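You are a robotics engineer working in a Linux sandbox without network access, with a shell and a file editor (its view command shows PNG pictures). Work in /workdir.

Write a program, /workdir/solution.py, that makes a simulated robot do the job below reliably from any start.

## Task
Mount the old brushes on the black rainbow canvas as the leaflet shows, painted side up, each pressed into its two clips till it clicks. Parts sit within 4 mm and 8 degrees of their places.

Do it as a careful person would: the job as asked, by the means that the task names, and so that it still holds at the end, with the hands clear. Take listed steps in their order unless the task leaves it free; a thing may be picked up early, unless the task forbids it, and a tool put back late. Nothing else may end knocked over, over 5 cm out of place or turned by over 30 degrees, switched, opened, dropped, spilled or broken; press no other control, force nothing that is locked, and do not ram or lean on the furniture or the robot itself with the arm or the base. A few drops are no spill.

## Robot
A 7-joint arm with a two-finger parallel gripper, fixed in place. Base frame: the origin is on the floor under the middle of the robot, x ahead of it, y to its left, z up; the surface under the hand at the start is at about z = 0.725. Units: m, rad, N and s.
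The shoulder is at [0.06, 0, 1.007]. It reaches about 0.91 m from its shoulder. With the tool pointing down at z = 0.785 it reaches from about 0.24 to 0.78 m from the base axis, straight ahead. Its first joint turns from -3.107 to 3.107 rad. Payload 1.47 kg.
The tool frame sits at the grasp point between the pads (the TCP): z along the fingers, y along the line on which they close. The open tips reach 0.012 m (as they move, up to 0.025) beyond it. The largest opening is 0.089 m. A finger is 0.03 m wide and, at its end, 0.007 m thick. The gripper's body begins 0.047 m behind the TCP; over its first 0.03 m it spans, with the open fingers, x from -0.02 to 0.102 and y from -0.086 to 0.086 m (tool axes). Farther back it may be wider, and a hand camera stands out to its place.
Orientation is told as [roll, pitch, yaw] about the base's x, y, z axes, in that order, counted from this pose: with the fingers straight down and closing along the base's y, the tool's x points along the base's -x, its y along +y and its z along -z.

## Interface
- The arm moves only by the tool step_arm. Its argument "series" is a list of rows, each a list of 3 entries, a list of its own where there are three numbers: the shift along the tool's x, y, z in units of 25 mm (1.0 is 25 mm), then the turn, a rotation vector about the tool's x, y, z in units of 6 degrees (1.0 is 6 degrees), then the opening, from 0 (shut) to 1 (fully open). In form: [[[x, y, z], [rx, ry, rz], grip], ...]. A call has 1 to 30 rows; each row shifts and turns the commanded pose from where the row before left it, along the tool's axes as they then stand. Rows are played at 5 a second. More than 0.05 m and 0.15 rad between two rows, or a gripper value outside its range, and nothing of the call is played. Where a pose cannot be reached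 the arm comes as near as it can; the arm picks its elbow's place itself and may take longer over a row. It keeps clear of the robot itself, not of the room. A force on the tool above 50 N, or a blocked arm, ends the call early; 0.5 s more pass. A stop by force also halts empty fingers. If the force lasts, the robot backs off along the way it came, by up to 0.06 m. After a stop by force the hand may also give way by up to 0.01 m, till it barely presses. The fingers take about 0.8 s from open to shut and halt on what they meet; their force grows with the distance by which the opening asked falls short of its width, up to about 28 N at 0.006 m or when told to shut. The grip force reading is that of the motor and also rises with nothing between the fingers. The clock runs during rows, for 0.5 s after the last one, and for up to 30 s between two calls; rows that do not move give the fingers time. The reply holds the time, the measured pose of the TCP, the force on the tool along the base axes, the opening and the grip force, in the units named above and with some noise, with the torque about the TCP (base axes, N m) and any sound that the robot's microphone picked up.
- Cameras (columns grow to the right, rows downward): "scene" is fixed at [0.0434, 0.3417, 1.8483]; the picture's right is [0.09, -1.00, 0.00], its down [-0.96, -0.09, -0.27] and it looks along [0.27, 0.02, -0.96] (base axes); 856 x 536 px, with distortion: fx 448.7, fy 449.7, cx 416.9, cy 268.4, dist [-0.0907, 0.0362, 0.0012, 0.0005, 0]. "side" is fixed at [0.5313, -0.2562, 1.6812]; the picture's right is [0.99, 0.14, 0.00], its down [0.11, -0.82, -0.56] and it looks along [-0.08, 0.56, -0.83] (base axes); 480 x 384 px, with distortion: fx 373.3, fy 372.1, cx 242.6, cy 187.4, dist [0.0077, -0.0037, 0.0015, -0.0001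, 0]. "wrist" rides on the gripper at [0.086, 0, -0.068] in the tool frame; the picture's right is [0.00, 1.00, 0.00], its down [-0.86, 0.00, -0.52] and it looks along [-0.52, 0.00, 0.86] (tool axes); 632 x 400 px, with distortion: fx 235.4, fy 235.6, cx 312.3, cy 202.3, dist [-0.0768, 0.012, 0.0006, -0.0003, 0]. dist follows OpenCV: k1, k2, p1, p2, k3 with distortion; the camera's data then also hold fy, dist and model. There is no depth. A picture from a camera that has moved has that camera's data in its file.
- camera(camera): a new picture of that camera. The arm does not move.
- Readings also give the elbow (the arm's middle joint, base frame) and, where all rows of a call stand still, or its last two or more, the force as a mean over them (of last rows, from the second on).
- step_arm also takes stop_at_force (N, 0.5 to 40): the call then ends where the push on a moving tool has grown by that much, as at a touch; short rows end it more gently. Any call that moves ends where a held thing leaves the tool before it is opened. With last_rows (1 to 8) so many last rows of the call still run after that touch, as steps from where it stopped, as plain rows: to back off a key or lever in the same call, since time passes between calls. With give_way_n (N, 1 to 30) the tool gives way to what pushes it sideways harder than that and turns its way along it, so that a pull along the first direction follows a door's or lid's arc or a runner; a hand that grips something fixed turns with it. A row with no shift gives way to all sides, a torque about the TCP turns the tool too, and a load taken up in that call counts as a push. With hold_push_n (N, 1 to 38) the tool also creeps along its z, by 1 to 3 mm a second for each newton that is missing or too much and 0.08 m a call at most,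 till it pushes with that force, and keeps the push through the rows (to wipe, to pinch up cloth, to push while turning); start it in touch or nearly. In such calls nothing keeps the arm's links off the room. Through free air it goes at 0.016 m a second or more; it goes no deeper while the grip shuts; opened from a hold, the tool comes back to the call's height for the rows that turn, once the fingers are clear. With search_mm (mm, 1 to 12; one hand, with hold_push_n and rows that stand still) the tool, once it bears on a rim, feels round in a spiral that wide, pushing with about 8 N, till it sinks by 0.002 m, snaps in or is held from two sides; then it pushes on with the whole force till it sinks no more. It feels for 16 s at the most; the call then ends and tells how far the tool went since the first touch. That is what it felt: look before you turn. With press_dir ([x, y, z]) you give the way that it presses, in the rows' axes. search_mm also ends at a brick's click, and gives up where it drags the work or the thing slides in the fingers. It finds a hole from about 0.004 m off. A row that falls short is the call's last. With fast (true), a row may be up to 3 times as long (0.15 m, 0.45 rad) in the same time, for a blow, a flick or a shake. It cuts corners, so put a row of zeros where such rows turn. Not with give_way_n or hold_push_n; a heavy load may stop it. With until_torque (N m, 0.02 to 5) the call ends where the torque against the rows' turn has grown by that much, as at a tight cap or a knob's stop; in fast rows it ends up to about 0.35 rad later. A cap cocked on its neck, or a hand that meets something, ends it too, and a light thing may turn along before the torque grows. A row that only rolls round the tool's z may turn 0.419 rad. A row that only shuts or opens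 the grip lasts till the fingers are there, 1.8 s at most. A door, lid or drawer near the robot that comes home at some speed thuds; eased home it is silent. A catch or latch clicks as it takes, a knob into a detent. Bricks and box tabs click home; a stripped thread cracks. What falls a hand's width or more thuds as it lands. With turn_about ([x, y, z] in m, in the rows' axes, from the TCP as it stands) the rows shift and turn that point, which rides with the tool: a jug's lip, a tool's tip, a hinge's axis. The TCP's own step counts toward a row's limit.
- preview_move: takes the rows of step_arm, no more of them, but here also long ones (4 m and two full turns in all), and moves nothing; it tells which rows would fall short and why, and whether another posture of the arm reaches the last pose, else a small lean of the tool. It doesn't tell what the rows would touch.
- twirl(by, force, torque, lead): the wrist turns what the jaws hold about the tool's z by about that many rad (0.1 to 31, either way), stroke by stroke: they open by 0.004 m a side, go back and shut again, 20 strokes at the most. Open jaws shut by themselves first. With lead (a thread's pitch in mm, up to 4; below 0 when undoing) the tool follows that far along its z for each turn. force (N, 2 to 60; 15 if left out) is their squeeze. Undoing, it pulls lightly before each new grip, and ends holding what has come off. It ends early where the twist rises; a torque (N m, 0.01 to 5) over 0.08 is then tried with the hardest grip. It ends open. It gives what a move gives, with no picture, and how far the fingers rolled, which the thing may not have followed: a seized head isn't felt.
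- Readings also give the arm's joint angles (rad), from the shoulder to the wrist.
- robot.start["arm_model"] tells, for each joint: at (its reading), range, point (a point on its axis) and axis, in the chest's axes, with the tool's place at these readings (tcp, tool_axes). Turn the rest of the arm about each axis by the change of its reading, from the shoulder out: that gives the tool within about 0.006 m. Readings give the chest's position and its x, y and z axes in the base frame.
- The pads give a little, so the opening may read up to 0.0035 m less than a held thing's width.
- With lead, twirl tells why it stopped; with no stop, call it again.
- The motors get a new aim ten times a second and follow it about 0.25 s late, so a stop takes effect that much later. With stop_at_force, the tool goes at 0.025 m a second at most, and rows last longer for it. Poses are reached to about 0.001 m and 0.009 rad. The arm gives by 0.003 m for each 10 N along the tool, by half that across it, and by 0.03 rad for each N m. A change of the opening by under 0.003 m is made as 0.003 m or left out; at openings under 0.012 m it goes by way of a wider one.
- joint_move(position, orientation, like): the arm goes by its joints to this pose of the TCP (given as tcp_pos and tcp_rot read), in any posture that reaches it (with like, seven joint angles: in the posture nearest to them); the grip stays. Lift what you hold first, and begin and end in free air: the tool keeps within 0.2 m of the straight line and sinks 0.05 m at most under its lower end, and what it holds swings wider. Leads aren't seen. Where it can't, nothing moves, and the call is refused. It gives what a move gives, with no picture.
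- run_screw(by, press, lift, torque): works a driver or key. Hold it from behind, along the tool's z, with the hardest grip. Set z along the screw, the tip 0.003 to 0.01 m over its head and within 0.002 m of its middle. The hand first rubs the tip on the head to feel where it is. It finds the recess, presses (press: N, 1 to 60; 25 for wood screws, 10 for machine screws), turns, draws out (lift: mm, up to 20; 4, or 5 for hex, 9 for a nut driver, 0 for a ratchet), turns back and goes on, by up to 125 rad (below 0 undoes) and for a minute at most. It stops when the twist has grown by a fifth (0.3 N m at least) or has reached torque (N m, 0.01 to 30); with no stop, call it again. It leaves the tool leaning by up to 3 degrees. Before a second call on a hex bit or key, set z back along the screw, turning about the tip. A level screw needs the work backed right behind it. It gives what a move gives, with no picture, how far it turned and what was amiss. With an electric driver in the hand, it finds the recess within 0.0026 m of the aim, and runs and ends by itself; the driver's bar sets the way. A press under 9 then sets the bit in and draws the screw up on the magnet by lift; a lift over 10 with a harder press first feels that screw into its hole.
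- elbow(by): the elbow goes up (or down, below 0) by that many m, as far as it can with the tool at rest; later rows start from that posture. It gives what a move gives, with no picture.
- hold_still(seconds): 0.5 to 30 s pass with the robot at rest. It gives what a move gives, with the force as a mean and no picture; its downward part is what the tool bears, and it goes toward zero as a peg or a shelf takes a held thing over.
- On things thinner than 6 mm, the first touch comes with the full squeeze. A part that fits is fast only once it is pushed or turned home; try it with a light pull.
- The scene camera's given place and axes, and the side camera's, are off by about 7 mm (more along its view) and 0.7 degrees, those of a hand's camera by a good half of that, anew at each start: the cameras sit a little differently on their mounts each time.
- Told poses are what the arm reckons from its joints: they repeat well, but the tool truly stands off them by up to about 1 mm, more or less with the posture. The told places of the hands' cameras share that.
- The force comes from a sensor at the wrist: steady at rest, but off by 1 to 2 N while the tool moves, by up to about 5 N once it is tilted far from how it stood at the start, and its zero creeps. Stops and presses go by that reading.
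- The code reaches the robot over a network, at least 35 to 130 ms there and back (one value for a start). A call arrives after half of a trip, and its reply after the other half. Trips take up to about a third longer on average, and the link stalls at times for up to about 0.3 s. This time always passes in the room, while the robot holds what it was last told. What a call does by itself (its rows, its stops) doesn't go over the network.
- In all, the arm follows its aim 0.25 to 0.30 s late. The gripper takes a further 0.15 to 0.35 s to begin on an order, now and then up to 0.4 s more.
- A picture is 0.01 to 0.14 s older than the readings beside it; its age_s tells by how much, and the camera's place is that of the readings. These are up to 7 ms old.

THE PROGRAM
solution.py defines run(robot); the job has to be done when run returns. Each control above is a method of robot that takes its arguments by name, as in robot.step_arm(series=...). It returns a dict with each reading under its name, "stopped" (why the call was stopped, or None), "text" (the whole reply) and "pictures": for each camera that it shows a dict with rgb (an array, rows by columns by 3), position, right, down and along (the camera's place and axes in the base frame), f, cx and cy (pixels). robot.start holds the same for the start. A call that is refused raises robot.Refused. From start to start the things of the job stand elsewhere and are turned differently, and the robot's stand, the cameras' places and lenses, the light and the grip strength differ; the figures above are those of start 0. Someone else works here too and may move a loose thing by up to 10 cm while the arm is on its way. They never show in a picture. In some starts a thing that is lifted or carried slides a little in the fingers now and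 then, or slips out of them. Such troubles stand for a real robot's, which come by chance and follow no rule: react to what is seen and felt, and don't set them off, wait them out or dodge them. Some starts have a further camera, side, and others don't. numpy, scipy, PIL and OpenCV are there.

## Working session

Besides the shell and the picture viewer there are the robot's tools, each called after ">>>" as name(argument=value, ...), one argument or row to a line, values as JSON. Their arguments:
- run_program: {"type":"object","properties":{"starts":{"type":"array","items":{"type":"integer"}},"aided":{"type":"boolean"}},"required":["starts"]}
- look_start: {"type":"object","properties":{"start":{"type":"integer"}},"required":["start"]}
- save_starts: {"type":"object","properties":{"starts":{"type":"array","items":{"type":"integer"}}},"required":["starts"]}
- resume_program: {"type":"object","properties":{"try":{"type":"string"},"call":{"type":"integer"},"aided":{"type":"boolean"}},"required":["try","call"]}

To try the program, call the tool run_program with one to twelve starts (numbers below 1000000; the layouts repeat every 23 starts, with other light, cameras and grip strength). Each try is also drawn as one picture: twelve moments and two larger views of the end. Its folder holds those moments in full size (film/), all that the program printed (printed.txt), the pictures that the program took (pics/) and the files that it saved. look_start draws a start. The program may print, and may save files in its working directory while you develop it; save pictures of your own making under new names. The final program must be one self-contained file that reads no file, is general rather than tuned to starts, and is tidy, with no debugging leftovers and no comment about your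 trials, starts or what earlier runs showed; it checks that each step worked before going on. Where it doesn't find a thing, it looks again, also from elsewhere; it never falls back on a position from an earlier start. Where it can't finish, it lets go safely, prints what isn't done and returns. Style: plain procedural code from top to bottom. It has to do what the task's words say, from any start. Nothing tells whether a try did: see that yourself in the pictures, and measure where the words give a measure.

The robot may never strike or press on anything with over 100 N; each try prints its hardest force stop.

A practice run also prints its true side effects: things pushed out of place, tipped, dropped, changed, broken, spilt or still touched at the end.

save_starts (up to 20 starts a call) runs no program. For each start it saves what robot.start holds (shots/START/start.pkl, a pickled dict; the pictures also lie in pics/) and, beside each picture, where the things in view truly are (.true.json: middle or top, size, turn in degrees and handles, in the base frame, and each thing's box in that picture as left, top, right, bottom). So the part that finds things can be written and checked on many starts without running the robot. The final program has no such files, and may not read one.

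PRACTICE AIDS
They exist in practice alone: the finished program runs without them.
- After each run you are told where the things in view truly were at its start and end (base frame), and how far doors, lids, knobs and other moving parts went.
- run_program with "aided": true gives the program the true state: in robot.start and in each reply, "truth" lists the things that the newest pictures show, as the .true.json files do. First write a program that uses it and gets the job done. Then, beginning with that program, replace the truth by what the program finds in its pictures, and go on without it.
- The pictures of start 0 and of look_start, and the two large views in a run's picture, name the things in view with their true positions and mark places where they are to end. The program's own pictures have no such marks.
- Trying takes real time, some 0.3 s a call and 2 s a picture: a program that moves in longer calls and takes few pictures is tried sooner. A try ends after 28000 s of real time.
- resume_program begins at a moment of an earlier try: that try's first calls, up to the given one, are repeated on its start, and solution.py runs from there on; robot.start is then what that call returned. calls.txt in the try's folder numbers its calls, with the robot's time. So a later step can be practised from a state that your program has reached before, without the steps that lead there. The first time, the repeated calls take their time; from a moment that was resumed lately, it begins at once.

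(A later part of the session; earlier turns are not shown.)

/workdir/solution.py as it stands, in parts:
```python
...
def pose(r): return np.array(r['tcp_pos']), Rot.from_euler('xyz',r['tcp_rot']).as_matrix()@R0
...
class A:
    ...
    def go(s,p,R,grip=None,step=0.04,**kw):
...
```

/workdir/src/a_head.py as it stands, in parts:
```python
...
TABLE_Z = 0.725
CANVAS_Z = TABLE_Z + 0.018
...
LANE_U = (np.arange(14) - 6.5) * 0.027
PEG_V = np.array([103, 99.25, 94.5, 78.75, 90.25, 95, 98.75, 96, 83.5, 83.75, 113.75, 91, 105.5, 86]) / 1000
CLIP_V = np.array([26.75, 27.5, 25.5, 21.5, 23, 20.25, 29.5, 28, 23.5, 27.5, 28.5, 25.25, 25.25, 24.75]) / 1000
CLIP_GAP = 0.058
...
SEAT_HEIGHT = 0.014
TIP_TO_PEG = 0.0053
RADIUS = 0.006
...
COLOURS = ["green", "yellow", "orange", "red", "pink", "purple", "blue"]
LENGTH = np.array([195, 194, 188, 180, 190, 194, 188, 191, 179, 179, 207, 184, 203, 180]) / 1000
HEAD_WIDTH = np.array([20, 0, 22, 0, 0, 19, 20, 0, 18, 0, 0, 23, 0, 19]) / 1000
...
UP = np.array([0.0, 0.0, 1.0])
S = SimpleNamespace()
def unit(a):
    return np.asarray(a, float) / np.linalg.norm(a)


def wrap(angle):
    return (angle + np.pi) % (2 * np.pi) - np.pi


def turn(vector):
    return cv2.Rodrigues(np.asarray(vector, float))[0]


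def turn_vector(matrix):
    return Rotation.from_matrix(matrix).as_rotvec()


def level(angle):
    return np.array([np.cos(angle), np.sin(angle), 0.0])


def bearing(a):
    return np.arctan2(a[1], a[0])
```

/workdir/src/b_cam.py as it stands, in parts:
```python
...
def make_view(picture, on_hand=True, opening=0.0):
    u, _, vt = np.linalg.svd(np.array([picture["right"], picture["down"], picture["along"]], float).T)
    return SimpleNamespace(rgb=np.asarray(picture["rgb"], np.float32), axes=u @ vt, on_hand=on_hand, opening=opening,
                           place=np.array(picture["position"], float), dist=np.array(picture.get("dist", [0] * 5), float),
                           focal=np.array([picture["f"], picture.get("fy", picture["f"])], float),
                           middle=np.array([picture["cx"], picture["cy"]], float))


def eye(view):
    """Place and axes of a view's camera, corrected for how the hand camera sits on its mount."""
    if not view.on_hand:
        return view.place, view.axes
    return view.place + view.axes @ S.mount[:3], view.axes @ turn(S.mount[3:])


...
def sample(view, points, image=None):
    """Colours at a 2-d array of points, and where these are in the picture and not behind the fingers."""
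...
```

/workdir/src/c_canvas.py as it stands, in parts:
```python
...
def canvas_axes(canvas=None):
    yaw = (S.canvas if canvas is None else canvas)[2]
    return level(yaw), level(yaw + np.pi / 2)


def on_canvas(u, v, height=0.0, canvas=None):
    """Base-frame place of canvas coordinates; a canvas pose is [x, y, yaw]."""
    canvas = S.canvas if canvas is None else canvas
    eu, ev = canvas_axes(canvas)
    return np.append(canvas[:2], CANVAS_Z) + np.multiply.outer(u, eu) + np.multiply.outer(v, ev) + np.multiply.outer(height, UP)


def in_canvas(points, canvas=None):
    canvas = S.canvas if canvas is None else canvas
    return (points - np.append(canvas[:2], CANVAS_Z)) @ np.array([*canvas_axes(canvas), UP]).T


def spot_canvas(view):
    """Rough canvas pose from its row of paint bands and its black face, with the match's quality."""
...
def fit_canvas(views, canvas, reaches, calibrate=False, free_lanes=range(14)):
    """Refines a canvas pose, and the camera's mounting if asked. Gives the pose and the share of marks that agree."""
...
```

```bash
cd /workdir && cat >> src/c_canvas.py <<'E'
# ---------------------------------------------------------------- leaflet and room

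LEAFLET_LEAN = np.radians(27)
LEAFLET_PICTURES = np.array([[[-148, 87], [-44, 71], [-57, 13], [-164, 31]], [[45, 81], [153, 81], [153, 12], [45, 12]]]) / 1000


def spot_leaflet(views):
    """Pose [x, y, yaw] of the leaflet's front edge from the two dark pictures at its foot, with their contrast."""
    pairs = []
    for corners in LEAFLET_PICTURES:
        for a, b in zip(corners, np.roll(corners, -1, 0)):
            inward = unit([(b - a)[1], -(b - a)[0]])
            pairs += [[a + t * (b - a) + d * inward for d in (0.008, -0.008)] for t in (0.2, 0.5, 0.8)]
    pairs = np.array(pairs).reshape(-1, 2)
    best = np.append(on_canvas(0, 0.2)[:2], S.canvas[2])
    for span, count in (([0.16, 0.16, 0.35], (41, 41, 15)), ([0.01, 0.01, 0.05], (11, 11, 11))):
        poses = best + np.stack(np.meshgrid(*[np.linspace(-s, s, n) for s, n in zip(span, count)]), -1).reshape(-1, 3)
        cos, sin, back = np.cos(poses[:, 2:]), np.sin(poses[:, 2:]), pairs[:, 1] * np.sin(LEAFLET_LEAN)
        points = np.stack([poses[:, :1] + cos * pairs[:, 0] - sin * back, poses[:, 1:2] + sin * pairs[:, 0] + cos * back,
                           TABLE_Z + 0 * cos + pairs[:, 1] * np.cos(LEAFLET_LEAN)], -1)
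        total, number = 0, 0
        for view in views:
            white, seen = sample(view, points, np.log(cv2.GaussianBlur(view.rgb.min(-1), (0, 0), 2.0) + 30))
            seen = seen[:, ::2] & seen[:, 1::2]
            total, number = total + np.clip(white[:, 1::2] - white[:, ::2], -1, 0.8) * seen, number + seen
        contrast = (total / np.maximum(number, 1)).mean(1)
        best = poses[contrast.argmax()]
    return best, contrast.max()


def room_gap(points):
    """Distance of points from the leaflet, and from the wall, sill and shelf round the table."""
    a, b, _ = in_canvas(points, S.leaflet).T
    height = points[:, 2] - TABLE_Z
    front = height * np.sin(LEAFLET_LEAN) - b * np.cos(LEAFLET_LEAN)
    leaflet = np.linalg.norm(np.maximum([np.abs(a) - 0.21, np.maximum(front, np.maximum(b - 0.193, height - 0.265))], 0), axis=0)
    u, v, _ = in_canvas(points, S.room).T
    return np.min([leaflet, 0.4 - v, np.maximum(0.31 - v, 0.28 - height), np.maximum(u + 0.61, -0.08 - v)], 0)


E
cat > src/d_arm.py <<'E'
# ---------------------------------------------------------------- arm

FULL_OPENING = 0.089
FINGER_END = 0.0245
CAMERA_AT = np.array([0.086, 0, -0.068])
CARRY_Z = CANVAS_Z + 0.055
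# Balls [x, y, z, radius] in tool axes that cover the camera, the gripper's body and the wrist.
HAND = np.array([[x, y, z, 0.002] for x in (0.06, 0.105) for y in (-0.023, 0.023) for z in (-0.047, -0.095)]
                + [[0, y, z, 0.025] for y in (-0.045, 0.045) for z in (-0.06, -0.1)]
                + [[0.05, 0, -0.125, 0.03], [0, 0, -0.15, 0.055], [0, 0, -0.2, 0.05], [0, 0, -0.25, 0.055]])


def tool_axes(heading, lean=(0, 0, 0)):
    """Tool with the camera toward heading, and the fingers swung from straight down by the level vector lean."""
    return turn(np.cross(lean, UP)) @ np.array([level(heading), level(heading - np.pi / 2), -UP]).T


def heading_and_lean(axes):
    flat = axes[:, 2] * [1, 1, 0]
    lean = flat * np.arctan2(np.linalg.norm(flat), -axes[2, 2]) / (np.linalg.norm(flat) + 1e-12)
    return bearing(turn(np.cross(lean, UP)).T @ axes[:, 0]), lean


def outward(place):
    return bearing(place - S.shoulder)


def winding(place, axes):
    """How far the wrist is turned from having the camera on the side away from the robot."""
    return wrap(heading_and_lean(axes)[0] - outward(place))


def forward(joints):
    model, spin, shift, axes, points = S.model, np.eye(3), S.chest, [], []
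    for axis, point, angle in zip(model["axis"], model["point"], joints - model["at"]):
        axes.append(spin @ axis)
        points.append(spin @ point + shift)
        spin = spin @ turn(axis * angle)
        shift = points[-1] - spin @ point
    return spin @ model["tcp"] + shift, spin @ model["tool_axes"].T, np.array(axes), np.array(points)


def wrist_place(place, axes):
    """Where the wrist stands for a pose with the elbow up, or None if the pose is too near the arm's limits."""
    joints, free = np.array([outward(place), 0.4, 0, 1.8, 0, 0.9, -winding(place, axes)]), [0, 1, 3, 4, 5, 6]
    for _ in range(25):
        at, turned, joint_axes, points = forward(joints)
        error = np.append(place - at, 0.3 * cv2.Rodrigues(axes @ turned.T)[0])
        if np.linalg.norm(error) < 2e-4:
            inside = 0.68 < joints[3] < 3.1 and joints[5] > 0.22 and abs(joints[4]) < 1.5 and abs(joints[6]) < 3.02
            return points[5] if inside else None
        jacobian = np.vstack([np.cross(joint_axes, at - points).T, 0.3 * joint_axes.T])[:, free]
        change = jacobian.T @ np.linalg.solve(jacobian @ jacobian.T + 1e-5 * np.eye(6), error)
        joints[free] += change * min(1, 0.5 / np.abs(change).max())
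    return None


def hand_gap(place, axes):
    """Clearance of the hand and of what it holds."""
    balls = HAND if S.held is None else np.vstack([HAND, np.column_stack([S.held, [0.008, 0.008]])])
    points = place + balls[:, :3] @ axes.T
    return min((room_gap(points) - balls[:, 3]).min(), (points[:len(HAND), 2] - HAND[:, 3]).min() - CANVAS_Z - 0.012)


def pose_gap(place, axes):
    """Clearance of hand and wrist in a pose; below zero if it can't be taken."""
    if np.linalg.norm(place - 0.247 * axes[:, 2] - S.shoulder) > 0.725:
        return -1.0
    wrist = wrist_place(place, axes)
    return -1.0 if wrist is None else min(hand_gap(place, axes), room_gap(wrist[None])[0] - 0.085)


def poses_between(start, goal, step=0.045):
    """Poses along a straight line; the wrist turns the way that keeps it off its end stops."""
    (heading, lean), (_, goal_lean) = heading_and_lean(start[1]), heading_and_lean(goal[1])
    spin = winding(*goal) - winding(*start) + wrap(outward(goal[0]) - outward(start[0]))
    count = max(np.linalg.norm(goal[0] - start[0]) / step, np.hypot(spin, np.linalg.norm(goal_lean - lean)) / 0.125, 1)
    return [(start[0] + t * (goal[0] - start[0]), tool_axes(heading + t * spin, lean + t * (goal_lean - lean)))
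            for t in np.linspace(0, 1, int(np.ceil(count)) + 1)[1:]]


def note(reply):
    S.place = np.array(reply["tcp_pos"], float)
    S.axes = Rotation.from_euler("xyz", reply["tcp_rot"]).as_matrix() @ np.diag([-1.0, 1.0, -1.0])
    S.force, S.width = np.array(reply["ft_force"], float), reply["gripper_width"]
    S.joints = np.array(reply["joint angles"], float)
    S.sounds = " ".join(line for line in reply["text"].splitlines() if line.startswith("heard"))


def play(poses, in_touch=False, **options):
    """Sends the tool through the poses. Tells whether it got through without a stop."""
    for first in range(0, len(poses), 30):
        rows = []
        for place, axes in poses[first:first + 30]:
            shift, spin = (place - S.aim[0]) @ S.aim[1], turn_vector(S.aim[1].T @ axes)
            rows.append([(shift / 0.025).tolist(), (spin / np.radians(6)).tolist(), float(S.opening / FULL_OPENING)])
            S.aim = (place, axes)
        reply = S.robot.step_arm(series=rows, **options)
        note(reply)
        if reply["stopped"] or (not in_touch and np.linalg.norm(S.place - S.aim[0]) > 0.006):
            S.aim = (S.place, S.axes)
            return False
    if not in_touch:
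        S.aim = (S.aim[0] + 0.25 * (S.place - S.aim[0]), S.aim[1] @ turn(0.25 * turn_vector(S.aim[1].T @ S.axes)))
    return True


def move(place, axes=None, step=0.045, **options):
    return play(poses_between(S.aim, (place, S.aim[1] if axes is None else axes), step), **options)


def set_opening(opening):
    S.opening = opening
    play([S.aim], in_touch=True)


def feel_down(place, axes, slow=0.01):
    """Goes to a pose, gently over the last stretch, and stops at a touch. Tells whether it touched."""
    near = (place - slow * axes[:, 2], axes)
    poses = poses_between(S.aim, near, 0.005) + poses_between(near, (place, axes), 0.002)
    return not play(poses, in_touch=True, stop_at_force=4)


def detour(pose):
    """A pose over the canvas's middle row, level with the given one, where the hand can turn freely."""
    u, v, _ = in_canvas(pose[0], S.room)
    place = on_canvas(np.clip(u, -0.42, 0.42), np.clip(v, -0.04, 0.0), pose[0][2] - CANVAS_Z, S.room)
    wound = np.clip(winding(*pose) + wrap(outward(pose[0]) - outward(place)), -2.8, 2.8)
    return place, tool_axes(outward(place) + wound, 0.5 * heading_and_lean(pose[1])[1])


def travel(place, axes):
    """Goes to a pose in free air by a way that keeps clear of the leaflet, and settles there."""
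    start, goal = S.aim, (place, axes)
    wanted = min(0.025, hand_gap(*start) - 0.002, hand_gap(*goal) - 0.002)
    ways = []
    for stops in ([], [detour(start)], [detour(goal)], [detour(start), detour(goal)]):
        stops = [start] + stops + [goal]
        poses = [pose for a, b in zip(stops, stops[1:]) for pose in poses_between(a, b)]
        radius = [np.linalg.norm((pose[0] - S.shoulder)[:2]) for pose in [start] + poses]
        lack = max(wanted - min(hand_gap(*pose) for pose in poses), min(0.27, radius[0], radius[-1]) - 0.005 - min(radius), 0)
        ways.append((lack + 0.0002 * len(stops), poses))
        if lack == 0:
            break
    arrived = play(min(ways, key=lambda way: way[0])[1] + [goal])
    if abs(S.joints[2]) > 0.5 and abs(winding(*S.aim)) < 2.2:
        note(S.robot.elbow(by=0.15))
    return arrived


def rise(by):
    """Draws the hand up along its fingers, as far as the arm reaches."""
    return move(S.aim[0] - by * S.aim[1][:, 2], step=0.02)


def look():
    return make_view(S.robot.camera(camera="wrist")["pictures"]["wrist"], True, S.width)


def look_from(u, v, height, heading, lean):
    """Takes a picture from a place over the canvas's frame, or from the nearest one that the arm can take."""
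    heading = S.room[2] + np.pi / 2 + np.radians(heading)
    axes = tool_axes(heading, np.radians(lean) * level(heading))
    place = on_canvas(u, v, height, S.room) - axes @ CAMERA_AT
    middle = S.shoulder * [1, 1, 0] + 0.4 * level(outward(place)) + place[2] * UP
    for share in np.linspace(0, 1, 21):
        if pose_gap(place + share * (middle - place), axes) > 0.03:
            break
    travel(place + share * (middle - place), axes)
    return look()


E
cat > src/f_job.py <<'E'
# ---------------------------------------------------------------- getting to know the table

# Camera places for looking over the table: u, v, height, heading and lean in degrees.
SURVEY = [(-0.10, -0.02, 0.23, 75, 0), (-0.38, -0.03, 0.32, 15, 10), (-0.37, 0.11, 0.32, 0, 28),
          (0.37, 0.11, 0.32, 0, 28), (0.38, -0.03, 0.32, -15, 10), (0.10, -0.02, 0.23, -75, 0)]
OVERVIEW = (0.0, 0.03, 0.37, 0, 13)


def begin(robot):
    """Draws the arm in and brings it into its plain posture, elbow up and wrist unwound."""
    start = robot.start
    S.robot, S.mount, S.held, S.opening = robot, np.zeros(6), None, 0.016
    S.model = {key: np.array(start["arm_model"][key], float) for key in ("at", "point", "axis", "tcp", "tool_axes")}
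    S.model["axis"] /= np.linalg.norm(S.model["axis"], axis=1, keepdims=True)
    S.chest = np.array(start["chest position"], float)
    S.shoulder = S.chest + S.model["point"][1]
    note(start)
    S.aim = (S.place, S.axes)
    inward = S.shoulder * [1, 1, 0] + 0.38 * level(outward(S.place)) + 1.08 * UP
    play([(S.place + t * (inward - S.place), S.axes) for t in np.linspace(0, 1, 11)[1:]])
    heading, unwind = heading_and_lean(S.axes)[0], S.joints[6]
    play([(inward, tool_axes(heading + t * unwind)) for t in np.linspace(0, 1, 23)[1:]])
    note(robot.elbow(by=0.3))


def find_canvas():
    """Finds the canvas and the leaflet, learns how the hand camera sits, and looks over the table."""
    S.leaflet = np.array([10.0, 0, 0])
    views = [make_view(picture, False) for name, picture in S.robot.start["pictures"].items() if name != "wrist"]
    first = outward(S.place)
    for swing in (0, -0.6, 0.6):
        heading = np.clip(first + swing, -0.9, 1.4)
        move(S.shoulder * [1, 1, 0] + 0.36 * level(heading) + 1.09 * UP, tool_axes(heading, 0.3 * level(heading)))
        guesses = sorted((spot_canvas(view) for view in views + [look()]), key=lambda guess: -guess[1])
        for guess, match in guesses[:2]:
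            ahead = in_canvas(S.shoulder, guess)
            if match < 0.6 or not (-0.7 < ahead[1] < -0.2 and abs(ahead[0]) < 0.4):
                continue
            S.room = guess
            overview = look_from(*OVERVIEW)
            S.canvas, match = spot_canvas(overview)
            S.canvas, share = fit_canvas([overview], S.canvas, [0.024, 0.016, 0.01])
            if match > 0.7 and np.linalg.norm(S.canvas[:2] - guess[:2]) < 0.15:
                S.room, S.leaflet = S.canvas, np.append(on_canvas(0, 0.15)[:2], S.canvas[2])
                S.survey = [overview] + [look_from(*spot) for spot in SURVEY]
                S.canvas, share = fit_canvas(S.survey, S.canvas, [0.022, 0.016, 0.01, 0.006, 0.003, 0.003], True)
                leaflet, contrast = spot_leaflet(S.survey)
                DBG('canvas', S.canvas, share, S.mount * 1000, 'leaflet', in_canvas(np.append(leaflet[:2], 0)), np.degrees(leaflet[2] - S.canvas[2]), contrast)
                if share > 0.6:
                    S.room, S.leaflet = S.canvas, leaflet if contrast > 0.3 else S.leaflet
                    return True
                S.mount = np.zeros(6)
        views = [make_view(S.robot.camera(camera="scene")["pictures"]["scene"], False)]
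    return False


# ---------------------------------------------------------------- taking a brush

def middle_offset(lane):
    """Distance from a seated brush's handle tip to the point midway between its clips."""
    return PEG_V[lane] - TIP_TO_PEG - CLIP_V[lane] + CLIP_GAP / 2


def grip_pose(brush, grip, depth=0.0045):
    """Tool pose for a grip; the camera is over the handle, and the fingers end depth beyond the brush's axis."""
    point = brush.tip - brush.axis * grip.offset
    heading = bearing(brush.axis)
    axes = tool_axes(heading, np.arcsin(brush.axis[2]) * level(heading)) @ turn([grip.roll, 0, 0]) @ turn([0, grip.pitch, 0])
    wound = winding(point, axes)
    axes = axes @ turn([0, 0, wound - np.clip(wound, -2.96, 2.96)])
    return point - (FINGER_END - depth + 0.012 * abs(np.sin(grip.pitch))) * axes[:, 2], axes


def lowest_finger(place, axes, opening):
    return place[2] + FINGER_END * axes[2, 2] - 0.015 * abs(axes[2, 0]) - (opening / 2 + 0.007) * abs(axes[2, 1])


def plan_grip(brush, lane, tried):
    """The most upright grip that the arm can take with room to spare, and that fits between the lane's clips."""
    options = []
    for shift, cost in ((0, 0), (0.008, 2), (-0.008, 2), (0.05, 14), (-0.05, 12)):
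        for pitch in (0, 6, -6, 12, -12, 18, 24):
            for roll in np.arange(-30, 31, 3):
                repeats = sum(abs(shift - old) < 0.02 for old in tried) + sum(shift == old for old in tried)
                options.append((cost + 5 * repeats + 0.35 * abs(pitch) + 0.4 * abs(roll) + 0.03 * roll ** 2, shift, pitch, roll))
    best = (np.inf, None)
    for cost, shift, pitch, roll in sorted(options):
        if cost >= best[0]:
            break
        grip = SimpleNamespace(shift=shift, offset=middle_offset(lane) + shift, pitch=np.radians(pitch), roll=np.radians(roll))
        place, axes = grip_pose(brush, grip)
        gap = pose_gap(place, axes)
        if gap > 0:
            gap = min(gap, pose_gap(place - 0.05 * axes[:, 2], axes))
            cost += 1200 * max(0.02 - gap, 0)
            if gap > 0 and cost < best[0] and pose_gap(*lane_pose(lane, grip)) > 0:
                best = (cost, grip)
    return best[1]


def lane_brush(lane, height=SEAT_HEIGHT + 0.001):
    return SimpleNamespace(tip=on_canvas(LANE_U[lane], PEG_V[lane] - TIP_TO_PEG - 0.0008, height), axis=canvas_axes()[1])


def lane_pose(lane, grip):
    return grip_pose(lane_brush(lane), SimpleNamespace(offset=grip.offset, pitch=grip.pitch, roll=0.0))


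def look_near(brush, place, axes, aside, above):
    """A picture of a brush from near its grip pose, from the first place with room for the hand."""
    inward = -np.sign(axes[:, 1] @ level(outward(place)))
    ahead = (brush.tip - place) @ axes[:, 0] - CAMERA_AT[0] + 0.004
    for forth in (ahead, ahead - 0.015, ahead - 0.03, ahead - 0.05):
        for side in (inward * aside, -inward * aside):
            spot = place + axes @ [forth, side, -above]
            spot[2] = max(spot[2], place[2] + above * 0.9)
            if pose_gap(spot, axes) > 0.015 and abs(winding(spot, axes)) < 3.05 and abs(winding(spot, axes) - winding(place, axes)) < 1:
                travel(spot, axes)
                return look()
    travel(place - above * axes[:, 2], axes)
    return look()


def take(brush, lane, tried):
    """Looks at a brush closely, grips it and lifts it. Gives the grip, or None."""
    grip = plan_grip(brush, lane, tried)
    if grip is None:
        return None
    S.opening = 0.021
    TAG('side', lane)
    views = [look_near(brush, *grip_pose(brush, grip), 0.10, 0.075)]
    brush = see_brush(views, lane, brush)
    grip = brush and plan_grip(brush, lane, tried)
    if grip is None:
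        return None
    TAG('hover', lane)
    views.append(look_near(brush, *grip_pose(brush, grip), 0.0, 0.05))
    brush = see_brush(views, lane, brush)
    grip = brush and plan_grip(brush, lane, tried)
    if grip is None:
        return None
    tried.append(grip.shift)
    place, axes = grip_pose(brush, grip)
    DBG('grip', grip, 'gap', pose_gap(place, axes))
    if not travel(place - 0.035 * axes[:, 2], axes):
        return None
    touched = feel_down(place, axes)
    depth = (S.place - brush.tip + brush.axis * grip.offset) @ axes[:, 2] + FINGER_END
    DBG('down', touched, 'depth', depth * 1000, 'low', (lowest_finger(S.place, S.axes, S.opening) - TABLE_Z) * 1000, 'err', (S.place - place) @ axes * 1000, S.force, S.joints)
    if depth < 0.002 and lowest_finger(S.place, S.axes, S.opening) > TABLE_Z + 0.002:
        rise(0.05)
        return None
    set_opening(0.0)
    ends = (np.array([brush.tip, brush.tip - brush.axis * LENGTH[lane]]) - S.place) @ S.axes
    S.held = ends * [1, 0, 1]
    grip.width = S.width
    TAG('shut', lane)
    look()
    rise(CARRY_Z - brush.tip[2] + brush.axis[2] * grip.offset)
    DBG('held', grip.width, S.width, S.held * 1000)
    if S.width < 0.005:
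        S.held = None
        return None
    return grip


# ---------------------------------------------------------------- mounting a brush

def hold_pose(brush, roll):
    """Tool pose that puts the held brush where the given one lies."""
    along = unit(S.held[0] - S.held[1])
    axes = tool_axes(bearing(brush.axis)) @ turn([roll, 0, 0]) @ turn([0, np.arctan2(along[2], along[0]), 0])
    return brush.tip - axes @ S.held[0], axes


def check_canvas(view, lane):
    """Follows the canvas in a new picture."""
    canvas, share = fit_canvas([view], S.canvas, [0.005, 0.003], free_lanes=range(lane, 14))
    DBG('track', (canvas - S.canvas) * 1000, share)
    if share > 0.55:
        S.canvas = canvas
    return share > 0.55


def lay(lane, grip):
    """Lays the held brush on the lips of its clips and lets go."""
    roll = np.clip(grip.roll / 2, -0.14, 0.14)
    place, axes = hold_pose(lane_brush(lane), roll)
    _, ahead = canvas_axes()
    tipped = max(0.0, 0.14 - grip.pitch)
    spot = place + 0.05 * UP + (0.105 - (place + axes @ CAMERA_AT - on_canvas(0, 0)) @ ahead) * ahead
    travel(spot, axes @ turn([0, tipped, 0]))
    TAG('carry', lane)
    view = look()
    if not check_canvas(view, lane):
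        S.canvas = TRUE_CANVAS()
    if S.width < 0.005:
        S.held = None
        return False
    place, axes = hold_pose(lane_brush(lane), roll)
    move(place - 0.02 * axes[:, 2], axes, 0.02)
    touched = feel_down(place, axes, 0.008)
    DBG('laid', touched, (S.place - place) @ axes * 1000, S.force, S.width, S.joints)
    set_opening(max(S.width, 0.012) + 0.0045)
    S.held = None
    rise(0.035)
    return True


def look_at_lane(lane):
    axes = tool_axes(S.canvas[2] + np.pi / 2)
    views = []
    for side in (-1, 1):
        travel(on_canvas(LANE_U[lane] + side * 0.125, PEG_V[lane] - 0.005, 0.135) - axes @ CAMERA_AT, axes)
        TAG('lane', lane)
        views.append(look())
    return views


def press(lane):
    """Presses the brush down between its clips with the shut fingertips till it clicks."""
    axes = tool_axes(S.canvas[2] + np.pi / 2)
    top = on_canvas(LANE_U[lane], CLIP_V[lane] - CLIP_GAP / 2, SEAT_HEIGHT + 0.001 + RADIUS + FINGER_END)
    S.opening = 0.0
    travel(top + 0.02 * UP, axes)
    play(poses_between(S.aim, (top + 0.002 * UP, axes), 0.006) + [(top + 0.002 * UP, axes)] * 2)
    rest, aim, clicked, push = S.force, top + 0.002 * UP, False, np.zeros(3)
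    while not clicked and push[2] < 41 and aim[2] > top[2] - 0.024:
        down = 0.005 if push[2] < 2 else 0.0025
        aim = aim - down * UP - 0.5 * min(down, max(top[2] - aim[2] + down, 0)) * level(outward(top)) + 0.0001 * push * [1, 1, 0]
        if not play([(aim, axes)], in_touch=True):
            break
        push, clicked = S.force - rest, "snap" in S.sounds or "click" in S.sounds
        DBG('  press', (aim - top) * 1000, (S.place - top) * 1000, push, S.sounds)
    play(poses_between(S.aim, (top + 0.002 * UP, axes), 0.008) + [(top + 0.03 * UP, axes)])
    return clicked


def mount(lane):
    tried = []
    for attempt in range(3):
        brush = find_brush(lane)
        grip = brush and take(brush, lane, tried)
        if grip and lay(lane, grip):
            look_at_lane(lane)
            return press(lane)
    return False


def run(robot):
    begin(robot)
    DBG('begin', S.joints)
    if not find_canvas():
        print("Not done: the canvas was not found.")
        return
    for lane in range(14):
        done = mount(lane)
        DBG('LANE', lane, done)
    TAG('end', -1)
    look_from(*OVERVIEW)
E
cat > src/dev.py <<'E'


# ---- development only
import pickle, time, traceback
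np.set_printoptions(precision=3, suppress=True, linewidth=220)
NAMES = [('flat ' if HEAD_WIDTH[i] else 'pointed ') + COLOURS[i // 2] + ' brush' for i in range(14)]
D = SimpleNamespace(log=[], tag=('survey', -1), truth={}, last=None, calls=0)
def DBG(*a): print('[%d %.0f]' % (D.calls, D.last['t'] if D.last else 0), *[round(float(x), 4) if isinstance(x, (float, np.floating)) else x for x in a])
def TAG(*a): D.tag = a
def TRUE_CANVAS():
    t = D.truth['black rainbow canvas']; return np.array([*t['centre'][:2], np.radians(t['yaw'])])
class Rec:
    def __init__(s, robot): s.r = robot; s.start = robot.start; s.Refused = robot.Refused; s.upd(robot.start, 'start')
    def upd(s, r, what):
        for t in r.get('truth') or []:
            old = D.truth.get(t['name']); D.truth[t['name']] = t
            if old and 'rest' not in t['name'] and t['name'] != (NAMES[D.tag[1]] if D.tag[0] in ('shut', 'carry', 'lane') else '') and np.linalg.norm(np.array(old['centre']) - t['centre']) > 0.0045:
                DBG('MOVED', t['name'], old['centre'], t['centre'], old['yaw'], t['yaw'], D.tag)
    def __getattr__(s, name):
        def f(**kw):
            r = getattr(s.r, name)(**kw); D.calls += 1
            if name == 'camera':
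                s.upd(r, name)
                D.log.append(dict(tag=D.tag, cam=kw['camera'], pic=r['pictures'][kw['camera']], truth=r.get('truth'), known=dict(D.truth), width=S.width, place=S.place, axes=S.axes, held=S.held, canvas=getattr(S, 'canvas', None), mount=S.mount, call=D.calls))
                if D.tag[0] in ('carry', 'lane', 'shut') and r.get('truth'):
                    t = D.truth[NAMES[D.tag[1]]]
                    if S.held is not None: DBG('  truth in hand', D.tag[0], ((np.array(t['centre']) - S.place) @ S.axes - S.held.mean(0)) * 1000, t['tilt'])
                    else: DBG('  truth in lane', (in_canvas(np.array(t['centre']), TRUE_CANVAS()) - [LANE_U[D.tag[1]], PEG_V[D.tag[1]] - TIP_TO_PEG - LENGTH[D.tag[1]] / 2, SEAT_HEIGHT]) * 1000, t['yaw'] - D.truth['black rainbow canvas']['yaw'], t['tilt'])
            else:
                if 't' in r: D.last = r
                extra = [l for l in r['text'].splitlines() if not l.startswith(('chest', 'elbow:', 'joint a', 't:', 'tcp', 'ft_', 'moment', 'grip', 'stops so', 'heard: snap'))]
                if name != 'step_arm' or extra or r['stopped']: DBG('  >', name, str(r['stopped'])[:230], extra, r.get('joint angles'))
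                elif not kw.get('stop_at_force') and len(kw['series']) > 1 and np.linalg.norm(np.array(r['tcp_pos']) - S.aim[0]) > 0.003: DBG('  > OFF', (np.array(r['tcp_pos']) - S.aim[0]) * 1000, r['joint angles'], r['ft_force'])
            return r
        return f
_run = run
def run(robot):
    t0 = time.process_time()
    try: _run(Rec(robot))
    except Exception: traceback.print_exc(); print(traceback.format_exc())
    pickle.dump(D.log, open('log.pkl', 'wb'))
    DBG('cpu', time.process_time() - t0, 'pictures', len(D.log))
E
cat > src/e_stub.py <<'E'
def true_brush(lane):
    t = D.truth[NAMES[lane]]; c = np.array(t['centre']); h = level(np.radians(t['yaw']) + np.pi / 2)
    if lane == 12 and t['tilt'] in range(80, 100): h = level(np.radians(t['yaw']) + np.pi)
    rise_ = max(t['foot_top_z'][1] - t['foot_top_z'][0] - 0.012, 0) / LENGTH[lane] if t['tilt'] < 20 else abs(c[2] - 0.731) * 2 / LENGTH[lane] * (c[2] < 0.746)
    def far(p):
        u, v, _ = in_canvas(p, S.room); return np.hypot(abs(u) - 0.35, v - np.clip(v, -0.1, 0.08))
    sign = 1 if far(c + h * 0.09) < far(c - h * 0.09) else -1
    h = unit(h + sign * rise_ * UP)
    return SimpleNamespace(tip=c + h * LENGTH[lane] / 2, axis=h)
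def noisy(b, s):
    return SimpleNamespace(tip=b.tip + np.random.randn(3) * s * [1, 1, 0], axis=unit(b.axis + np.random.randn(3) * s * [4, 4, 0]))
def find_brush(lane): return noisy(true_brush(lane), 0.005)
def see_brush(views, lane, guess): return noisy(true_brush(lane), 0.002) if len(views) == 1 else true_brush(lane)


E
cat > mk.sh <<'E'
#!/bin/bash
cd /workdir/src
cat a_head.py b_cam.py c_canvas.py d_arm.py ${1:-e_brush.py} f_job.py dev.py > ../solution.py
python -m py_compile ../solution.py
E
chmod +x mk.sh; ./mk.sh e_stub.py; python - <<'E'
import sys,pickle,time
sys.path.insert(0,'/workdir')
from solution import *
cal=pickle.load(open('/workdir/cal009.pkl','rb'))
for s in cal:
    L=pickle.load(open(f'/workdir/runs/009_start{s}/log.pkl','rb'))
    W=[make_view(r['pictures']['wrist'],True,a['gripper_width']) for n,c,r,a in L if c=='wrist']
    S.canvas,S.mount=cal[s];t0=time.time()
    l,c=spot_leaflet(W[1:8]);print(s,in_canvas(np.append(l[:2],0)),np.degrees(l[2]-S.canvas[2]),c,time.time()-t0,l[:2]+level(l[2]+np.pi/2)[:2]*.0965,np.degrees(l[2]))
E
```

```text
23 [ 0.017  0.175 -0.743] -2.2918311805232885 0.7990236944622464 1.1047403812408447 [0.594 0.566] -44.831573334490905
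24 [ 0.022  0.16  -0.743] 0.0 0.7920647356245253 0.8666045665740967 [ 0.696 -0.098] -90.31179622244632
26 [ 0.057  0.167 -0.743] -1.1459155902616476 0.7992078478137653 0.8868975639343262 [0.549 0.517] -47.0343879069043
27 [-0.029  0.172 -0.743] 3.4377467707849423 0.7828426061405077 0.8414685726165771 [0.606 0.466] -43.38586460203944
29 [-0.014  0.182 -0.743] -1.7188733853924711 0.7973201986816195 0.8626635074615479 [ 0.713 -0.106] -92.19909071833659
31 [-0.014  0.186 -0.743] -4.01070456591576 0.7959846489959294 0.8409116268157959 [0.592 0.437] -48.81736450994631
33 [ 0.012  0.187 -0.743] -2.8647889756541187 0.7969285969932874 0.825066089630127 [0.592 0.496] -44.82290476013608
34 [-0.002  0.179 -0.743] -0.5729577951308238 0.7908405032422808 0.887174129486084 [0.564 0.577] -43.400244376808324
```

```bash
cd /workdir && sed -i 's/-1, 0.8) \* seen/-1, 2) * seen/' src/c_canvas.py && ./mk.sh e_stub.py
```

```text
(no output)
```

>>> run_program(
  starts=[0,13],
  aided=true,
)

```text
start 0: the program ran to its end; ended at 544 s after 425 calls; force stops 0; side effects: none; picture: runs/010_start0/film.png
truly, at the start (base frame, m): black rainbow canvas middle [0.394, 0.379, 0.744], turned -42.0 degrees; flat green brush middle [0.113, 0.56, 0.749], turned 51.0 degrees; pointed green brush middle [0.127, 0.689, 0.742], turned 27.0 degrees; flat yellow brush middle [0.086, 0.522, 0.749], turned 51.0 degrees; pointed yellow brush middle [0.599, 0.095, 0.749], turned -155.0 degrees; pointed orange brush middle [0.768, 0.168, 0.749], turned -155.0 degrees; flat orange brush middle [0.23, 0.701, 0.749], turned 51.0 degrees; flat red brush middle [0.166, 0.344, 0.731], turned -135.0 degrees; pointed red brush middle [0.147, 0.591, 0.749], turned 51.0 degrees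; flat pink brush middle [0.726, 0.15, 0.749], turned -155.0 degrees; pointed pink brush middle [0.491, 0.024, 0.731], turned 35.0 degrees; pointed purple brush middle [0.772, 0.288, 0.731], turned 31.0 degrees; flat purple brush middle [0.643, 0.109, 0.749], turned -155.0 degrees; pointed blue brush middle [0.259, 0.737, 0.749], turned 51.0 degrees; flat blue brush middle [0.559, 0.072, 0.749], turned -155.0 degrees; brush rest middle [0.171, 0.631, 0.735], turned -39.0 degrees
truly, at the end (base frame, m): black rainbow canvas middle [0.393, 0.379, 0.744], turned -42.0 degrees; flat green brush middle [0.263, 0.498, 0.757], turned -42.0 degrees; pointed green brush middle [0.281, 0.477, 0.757], turned -42.0 degrees; flat yellow brush middle [0.3, 0.458, 0.757], turned -42.0 degrees; pointed yellow brush middle [0.312, 0.431, 0.757], turned -42.0 degrees; pointed orange brush middle [0.336, 0.417, 0.757], turned -42.0 degrees; flat orange brush middle [0.358, 0.401, 0.757], turned -42.0 degrees; flat red brush middle [0.383, 0.388, 0.757], turned -42.0 degrees; pointed red brush middle [0.4, 0.367, 0.757], turned -42.0 degrees; flat pink brush middle [0.416, 0.344, 0.757], turned -43.0 degrees; pointed pink brush middle [0.434, 0.324, 0.757], turned -42.0 degrees; pointed purple brush middle [0.466, 0.319, 0.757], turned -42.0 degrees; flat purple brush middle [0.479, 0.293, 0.757], turned -42.0 degrees; pointed blue brush middle [0.502, 0.278, 0.757], turned -42.0 degrees; flat blue brush middle [0.517, 0.254, 0.757], turned -42.0 degrees; brush picture leaflet middle [0.589, 0.568, 0.858], turned -45.0 degrees
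low a turn about the tool's z of: [4.014, -3.316]"] [0.457, 0.464, 0.054, 2.009, -0.037, 0.668, -0.3]
[410 528] laid False [-0.211 -0.42  -0.1  ] [-0.4  1.4  0.1] 0.0119 [ 0.457  0.464  0.054  2.009 -0.037  0.668 -0.3  ]
[411 529]   > step_arm None ['mean force: [-0.14, 0.13, -0.34]', "joints allow a turn about the tool's z of: [4.014, -3.316]"] [0.457, 0.466, 0.054, 2.005, -0.037, 0.67, -0.3]
[412 530]   > step_arm None ["joints allow a turn about the tool's z of: [4.014, -3.316]"] [0.452, 0.396, 0.061, 1.995, -0.031, 0.75, -0.304]
[413 531]   > step_arm None ["joints allow a turn about the tool's z of: [3.84, -3.665]"] [0.625, 0.332, 0.127, 2.107, -0.061, 0.705, -0.042]
[414 531]   truth in lane [ 0.291 -0.621  1.   ] 0.0 1
[415 534]   > step_arm None ["joints allow a turn about the tool's z of: [4.189, -3.142]"] [0.312, 0.552, -0.01, 1.756, 0.007, 0.834, -0.536]
[416 534]   truth in lane [ 0.291 -0.621  1.   ] 0.0 1
[417 535]   > step_arm None ["joints allow a turn about the tool's z of: [4.014, -3.316]"] [0.478, 0.407, 0.035, 1.993, -0.023, 0.74, -0.307]
[418 537]   > step_arm None ['mean force: [0.55, -0.35, -0.74]', "joints allow a turn about the tool's z of: [4.014, -3.316]"] [0.476, 0.442, 0.035, 2.0, -0.024, 0.698, -0.307]
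[419 538]   > step_arm None ["joints allow a turn about the tool's z of: [4.014, -3.316]"] [0.478, 0.443, 0.035, 2.004, -0.026, 0.689, -0.304]
[419 538]   press [-1.309 -0.732 -3.   ] [0.097 0.009 0.2  ] [ 0.1 -0.4  4.9] 
[420 538]   > step_arm None ["joints allow a turn about the tool's z of: [4.014, -3.316]"] [0.476, 0.445, 0.035, 2.004, -0.026, 0.688, -0.305]
[420 538]   press [-2.39  -1.382 -5.5  ] [0.197 0.009 0.1  ] [-0.9 -0.5  9.6] 
[421 539]   > step_arm None ["joints allow a turn about the tool's z of: [4.014, -3.316]"] [0.476, 0.442, 0.035, 2.011, -0.026, 0.679, -0.305]
[421 539]   press [-3.571 -2.043 -8.   ] [-0.003 -0.091  0.1  ] [ 0.7  0.9 11.1] 
[422 540]   > step_arm None ["joints allow a turn about the tool's z of: [4.014, -3.316]"] [0.476, 0.443, 0.035, 2.009, -0.026, 0.681, -0.304]
[422 540]   press [ -4.592  -2.563 -10.5  ] [-0.303  0.309 -0.6  ] [-0.7  0.1 14.9] heard: snap
[423 541]   > step_arm None ["joints allow a turn about the tool's z of: [4.014, -3.316]"] [0.471, 0.386, 0.04, 1.991, -0.023, 0.763, -0.307]
[423 541] LANE 13 True
[424 544]   > step_arm None ["joints allow a turn about the tool's z of: [3.142, -3.142]"] [0.621, -0.215, 0.215, 2.155, 0.049, 0.97, -0.017]
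[425 544] cpu 6.7048 pictures 97

start 13: the program ran to its end; ended at 521 s after 422 calls; force stops 0; side effects: none; picture: runs/010_start13/film.png
truly, at the start (base frame, m): black rainbow canvas middle [0.412, 0.39, 0.744], turned -43.0 degrees; flat green brush middle [0.1, 0.569, 0.749], turned 46.0 degrees; pointed green brush middle [0.192, 0.332, 0.731], turned 38.0 degrees; flat yellow brush middle [0.07, 0.534, 0.749], turned 46.0 degrees; pointed yellow brush middle [0.63, 0.095, 0.749], turned -122.0 degrees; pointed orange brush middle [0.79, 0.266, 0.731], turned -143.0 degrees; flat orange brush middle [0.301, 0.783, 0.731], turned -136.0 degrees; flat red brush middle [0.199, 0.665, 0.749], turned 46.0 degrees; pointed red brush middle [0.137, 0.597, 0.749], turned 46.0 degrees; flat pink brush middle [0.705, 0.211, 0.749], turned -122.0 degrees; pointed pink brush middle [0.543, -0.026, 0.731], turned 68.0 degrees; pointed purple brush middle [0.69, 0.166, 0.749], turned -122.0 degrees; flat purple brush middle [0.66, 0.131, 0.749], turned -122.0 degrees; pointed blue brush middle [0.231, 0.739, 0.749], turned 27.0 degrees; flat blue brush middle [0.609, 0.054, 0.749], turned -122.0 degrees; brush rest middle [0.665, 0.128, 0.735], turned -32.0 degrees
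truly, at the end (base frame, m): black rainbow canvas middle [0.403, 0.386, 0.744], turned -43.0 degrees; flat green brush middle [0.275, 0.506, 0.757], turned -44.0 degrees; pointed green brush middle [0.292, 0.485, 0.757], turned -43.0 degrees; flat yellow brush middle [0.311, 0.465, 0.757], turned -43.0 degrees; pointed yellow brush middle [0.323, 0.438, 0.757], turned -43.0 degrees; pointed orange brush middle [0.347, 0.424, 0.757], turned -43.0 degrees; flat orange brush middle [0.368, 0.408, 0.757], turned -43.0 degrees; flat red brush middle [0.393, 0.394, 0.757], turned -43.0 degrees; pointed red brush middle [0.409, 0.373, 0.757], turned -43.0 degrees; flat pink brush middle [0.425, 0.35, 0.757], turned -43.0 degrees; pointed pink brush middle [0.444, 0.331, 0.757], turned -43.0 degrees; pointed purple brush middle [0.475, 0.324, 0.757], turned -43.0 degrees; flat purple brush middle [0.487, 0.298, 0.757], turned -43.0 degrees; pointed blue brush middle [0.51, 0.283, 0.757], turned -43.0 degrees; flat blue brush middle [0.524, 0.259, 0.757], turned -43.0 degrees; brush picture leaflet middle [0.589, 0.568, 0.858], turned -45.0 degrees
[-0.392 -1.06   1.   ] 0.0 1
[410 509]   > step_arm None ["joints allow a turn about the tool's z of: [4.014, -3.316]"] [0.48, 0.431, 0.035, 1.953, -0.021, 0.759, -0.297]
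[411 510]   > step_arm None ['mean force: [-0.13, 0.24, -0.21]', "joints allow a turn about the tool's z of: [4.014, -3.316]"] [0.48, 0.466, 0.033, 1.962, -0.024, 0.719, -0.293]
[412 511]   > step_arm None ["joints allow a turn about the tool's z of: [4.014, -3.316]"] [0.48, 0.469, 0.035, 1.963, -0.024, 0.71, -0.293]
[412 511]   press [-1.308 -0.735 -3.   ] [-0.241 -0.407 -0.6  ] [-0.2  0.6  4. ] 
[413 512]   > step_arm None ["joints allow a turn about the tool's z of: [4.014, -3.316]"] [0.48, 0.468, 0.033, 1.967, -0.026, 0.705, -0.291]
[413 512]   press [-2.418 -1.287 -5.5  ] [-0.341 -0.507 -0.7  ] [0.3 0.4 7.3] 
[414 513]   > step_arm None ["joints allow a turn about the tool's z of: [4.014, -3.316]"] [0.482, 0.468, 0.033, 1.969, -0.028, 0.703, -0.29]
[414 513]   press [-3.477 -1.859 -8.   ] [-0.341 -0.507 -0.8  ] [ 0.8  0.2 10. ] 
[415 514]   > step_arm None ["joints allow a turn about the tool's z of: [4.014, -3.316]"] [0.48, 0.466, 0.033, 1.972, -0.028, 0.698, -0.29]
[415 514]   press [ -4.487  -2.451 -10.5  ] [-0.441 -0.607 -0.8  ] [ 0.3  0.8 13.9] 
[416 514]   > step_arm None ["joints allow a turn about the tool's z of: [4.014, -3.316]"] [0.482, 0.466, 0.033, 1.974, -0.03, 0.696, -0.288]
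[416 514]   press [ -5.547  -2.983 -13.   ] [-0.441 -0.507 -0.8  ] [ 0.4  0.1 16.9] 
[417 515]   > step_arm None ["joints allow a turn about the tool's z of: [4.014, -3.316]"] [0.48, 0.464, 0.033, 1.977, -0.03, 0.691, -0.29]
[417 515]   press [ -6.597  -3.586 -15.5  ] [-0.541 -0.607 -0.8  ] [ 0.7  0.8 19.5] 
[418 516]   > step_arm None ["joints allow a turn about the tool's z of: [4.014, -3.316]"] [0.482, 0.464, 0.033, 1.979, -0.031, 0.688, -0.288]
[418 516]   press [ -7.617  -4.118 -18.   ] [-0.541 -0.607 -0.9  ] [-0.2 -0.1 23.9] 
[419 517]   > step_arm None ["joints allow a turn about the tool's z of: [4.014, -3.316]"] [0.482, 0.464, 0.033, 1.983, -0.03, 0.682, -0.288]
[419 517]   press [ -8.727  -4.74  -20.5  ] [-0.741 -0.707 -1.6  ] [ 1.   1.1 25.8] heard: snap
[420 518]   > step_arm None ["joints allow a turn about the tool's z of: [4.014, -3.316]"] [0.475, 0.412, 0.04, 1.95, -0.024, 0.784, -0.293]
[420 518] LANE 13 True
[421 520]   > step_arm None ["joints allow a turn about the tool's z of: [3.142, -2.967]"] [0.625, -0.143, 0.206, 2.084, 0.031, 0.977, -0.01]
[422 520] cpu 7.2072 pictures 93
```

```bash
cd /workdir && sed -i "s/'stops so', 'heard: snap'/'stops so', 'heard: snap', 'joints allow', 'mean force'/" src/dev.py && cat > pl.sh <<'E'
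#!/bin/bash
grep -v -E "step_arm None \[(.mean force[^']*', )?.joints allow[^\"]*\"\]" $1/printed.txt | grep -v "^\[.*\]   press.*\] $" | sed -e 's/namespace//' -e 's/np.float64//g' | cut -c1-${2:-220}
E
chmod +x pl.sh; ./pl.sh runs/010_start13 | head -90
```

```text
[3 8]   > elbow None ['out of reach, approached as far as the arm can: row 1'] [0.73, -0.356, -0.33, 2.051, -0.113, 1.429, -0.18]
[3 8] begin [ 0.73  -0.356 -0.33   2.051 -0.113  1.429 -0.18 ]
[19 30] canvas [ 0.411  0.39  -0.744] 0.943 [-0.245  1.356  2.936  1.968 -2.587 -1.048] leaflet [ 0.008  0.156 -0.743] -2.2918 0.9104
[23 39] grip (shift=0, offset=(0.09995), pitch=(0.0), roll=(0.0)) gap 0.049
[25 43] down False depth 5.0 low 18.9476 err [0.175 0.668 0.5  ] [-0.2  0.4  0.1] [ 1.183  0.628  0.351  1.813 -0.304  0.75  -0.675]
[27 44]   truth in hand shut [-0.019  0.679  0.004] 0
[28 46] held 0.0121 0.0121 [[ 99.771  -0.     19.497]
 [-95.227  -0.     19.499]]
[30 49]   truth in hand carry [ 0.125 -0.044  0.24 ] 8
[30 49] track [ 0.622 -0.167  0.828] 0.9178
[32 52] laid False [ 0.52  -0.238 -0.902] [-0.1  0.5  0.7] 0.0121 [ 1.115  0.532  0.049  1.895 -0.038  0.717  0.358]
[36 56]   truth in lane [-0.066  0.504  1.   ] -1.0 1
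[38 58]   truth in lane [-0.066  0.504  1.   ] -1.0 1
[45 66]   press [ -2.666  -5.729 -13.   ] [-0.144 -1.114 -1.6  ] [-0.3 -0.6 16.7] heard: snap
[46 67] LANE 0 True
[50 72] grip (shift=0, offset=(0.09545000000000001), pitch=(0.0), roll=(0.0)) gap 0.031
[52 76] down False depth 5.4 low 0.5351 err [-0.129 -0.032  0.9  ] [-0.2  0.4 -0.1] [ 1.047  0.129  0.138  2.656 -0.058  0.358 -0.995]
[54 77]   truth in hand shut [-0.    -0.149  0.   ] 0
[55 79] held 0.0121 0.0121 [[ 95.6     0.     18.909]
 [-98.399  -0.     19.296]]
[57 82]   truth in hand carry [ 0.612 -0.096 -0.03 ] 8
[57 82] track [-0.976 -0.336  4.049] 0.9184
[59 85] laid False [ 0.151 -0.064 -0.101] [-0.3 -0.1  1.4] 0.0121 [ 1.129  0.508 -0.016  1.937  0.014  0.7    0.274]
[63 89]   truth in lane [-0.381 -0.477  1.   ] 0.0 1
[65 91]   truth in lane [-0.381 -0.477  1.   ] 0.0 1
[74 100]   press [ -4.068  -7.868 -18.   ] [-0.559 -1.019 -1.5  ] [ 1.   1.4 22.6] heard: snap
[75 101] LANE 1 True
[79 106] grip (shift=0, offset=(0.0927), pitch=(0.0), roll=(0.0)) gap 0.049
[81 110] down False depth 4.9 low 19.0202 err [ 0.33  -0.184  0.4  ] [0.  0.2 0.2] [ 1.285  0.525  0.286  1.97  -0.236  0.679 -0.658]
[83 112]   truth in hand shut [-0.    0.19  0.  ] 0
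[84 113] held 0.0121 0.0121 [[ 92.402   0.     19.784]
 [-95.597   0.     19.409]]
[86 116]   truth in hand carry [ 0.491 -0.351 -0.259] 8
[86 116] track [-0.461 -0.298  1.04 ] 0.9156
[88 120]   > step_arm stopped in row 7: the force on the tool changed by as much as was asked; the commanded pose now lies on the row's line, as far along as the tool got ["joints allow a turn about the tool's z of: [3.3
[88 120] laid True [ 0.557 -0.187 -0.5  ] [0.1 0.5 0.7] 0.0121 [ 1.096  0.48  -0.03   1.983  0.023  0.675  0.218]
[92 123]   truth in lane [-0.548 -0.133  1.   ] 0.0 1
[94 126]   truth in lane [-0.548 -0.133  1.   ] 0.0 1
[103 135]   press [ -4.492  -7.993 -18.   ] [-0.428 -1.064 -1.4  ] [ 0.6  1.  23.5] heard: snap
[104 136] LANE 2 True
[106 140]   > elbow None ['out of reach, approached as far as the arm can: row 1'] [0.49, 0.365, -0.525, 2.0, 0.237, 0.838, 0.417]
[109 142] grip (shift=0, offset=(0.08095000000000001), pitch=(0.0), roll=(0.0)) gap 0.049
[111 146] down False depth 5.2 low 18.7253 err [ 0.087 -0.285  0.7  ] [-0.1  0.1 -0.2] [ 0.483  0.684 -0.382  1.728  0.34   0.798  0.496]
[113 147]   truth in hand shut [-0.528 -0.815  0.   ] 0
[114 149] held 0.0121 0.0121 [[ 80.481   0.     19.6  ]
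 [-99.519  -0.     19.6  ]]
[116 152]   truth in hand carry [-0.906  0.084 -0.389] 8
[116 152] track [-1.683 -0.422  5.169] 0.9408
[118 156] laid False [-0.303  0.389  0.1  ] [ 0.   0.5 -0.4] 0.0121 [ 1.066  0.454 -0.045  2.03   0.026  0.66   0.169]
[122 159]   truth in lane [ 0.032 -2.574  1.   ] 0.0 1
[124 161]   truth in lane [ 0.032 -2.574  1.   ] 0.0 1
[137 174] LANE 3 False
[141 180] grip (shift=0.008, offset=(0.09895000000000001), pitch=(0.10471975511965978), roll=(0.20943951023931956)) gap 0.0207
[143 184]   > step_arm stopped in row 11: the force on the tool changed by as much as was asked; the commanded pose now lies on the row's line, as far along as the tool got ["joints allow a turn about the tool's z of: [1
[143 184] down True depth 0.9127 low 0.0065 err [ 0.768  0.116 -2.333] [ 0.1 -0.1  0.5] [ 0.499  1.297 -0.361  0.705  0.36   0.949  1.192]
[145 185]   truth in hand shut [0.   0.13 0.  ] 0
[146 186] held 0.0124 0.0121 [[ 97.827   0.     34.051]
 [-91.165   0.     14.505]]
[148 191]   truth in hand carry [1.101 0.247 0.244] 5
[148 191] track [-0.187  0.325  0.673] 0.9055
[150 194] laid False [ 1.167 -0.166 -1.705] [ 1.5 -0.1  2.5] 0.0121 [ 0.885  0.365  0.063  2.19   0.147  0.48  -0.019]
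[154 198]   truth in lane [-0.286  0.149  1.   ] 0.0 1
[156 200]   truth in lane [-0.286  0.149  1.   ] 0.0 1
[162 206]   press [ -2.986  -4.482 -10.5  ] [-0.497 -0.977 -1.7  ] [ 0.6 -0.6 13. ] heard: snap
[163 208] LANE 4 True
[167 213] grip (shift=-0.008, offset=(0.09045), pitch=(-0.20943951023931956), roll=(0.3665191429188092)) gap 0.0088
[169 217]   > step_arm stopped in row 10: the force on the tool changed by as much as was asked; the commanded pose now lies on the row's line, as far along as the tool got ["joints allow a turn about the tool's z of: [1
[169 217] down True depth -2.7553 low -0.5112 err [ 0.254 -0.447 -4.76 ] [0.  0.1 0.1] [ 1.333  1.293 -0.171  0.756  0.246  0.689  1.925]
[171 218]   truth in hand shut [-0.651 -0.318  0.39 ] 1
[172 220] held 0.0121 0.0121 [[  88.177    0.       8.595]
 [-101.69     0.      48.422]]
[174 224]   truth in hand carry [-0.229  0.446  0.551] 24
[174 224] track [-0.365 -0.288  0.395] 0.9398
[176 228] laid False [-0.251  0.361 -0.871] [ 0.8 -0.3  2.2] 0.0112 [ 0.84   0.572  0.019  1.773  0.159  1.004 -0.096]
[180 231]   truth in lane [-0.379 -2.595  1.   ] 0.0 1
[182 233]   truth in lane [-0.379 -2.595  1.   ] 0.0 1
[195 246] LANE 5 False
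[199 251] grip (shift=0, offset=(0.09295), pitch=(0.0), roll=(0.0)) gap 0.049
[201 255] down False depth 5.0 low 18.9002 err [-0.132  0.087  0.5  ] [-0.2  0.4 -0.1] [ 1.197  0.995  0.279  1.14  -0.267  1.042 -0.885]
[203 256]   truth in hand shut [ 0.    -0.009  0.   ] 0
[204 258] held 0.0121 0.0121 [[ 93.043  -0.     19.586]
 [-94.956  -0.     19.21 ]]
[206 261]   truth in hand carry [-0.028 -0.506  0.061] 8
[206 261] track [-0.085  0.473 -0.564] 0.9434
[208 264] laid False [ 1.093  0.043 -0.198] [0.2 0.4 2.5] 0.0121 [ 0.909  0.452 -0.045  2.03   0.031  0.66   0.009]
[212 268]   truth in lane [-0.697 -0.122  1.   ] 0.0 1
[214 270]   truth in lane [-0.697 -0.122  1.   ] 0.0 1
[220 277]   press [ -3.447  -3.893 -10.5  ] [-0.06 -0.51 -1.8 ] [ 0.1  0.4 14.1] heard: snap
[221 278] LANE 6 True
[225 283] grip (shift=0, offset=(0.0917), pitch=(0.0), roll=(0.0)) gap 0.049
```

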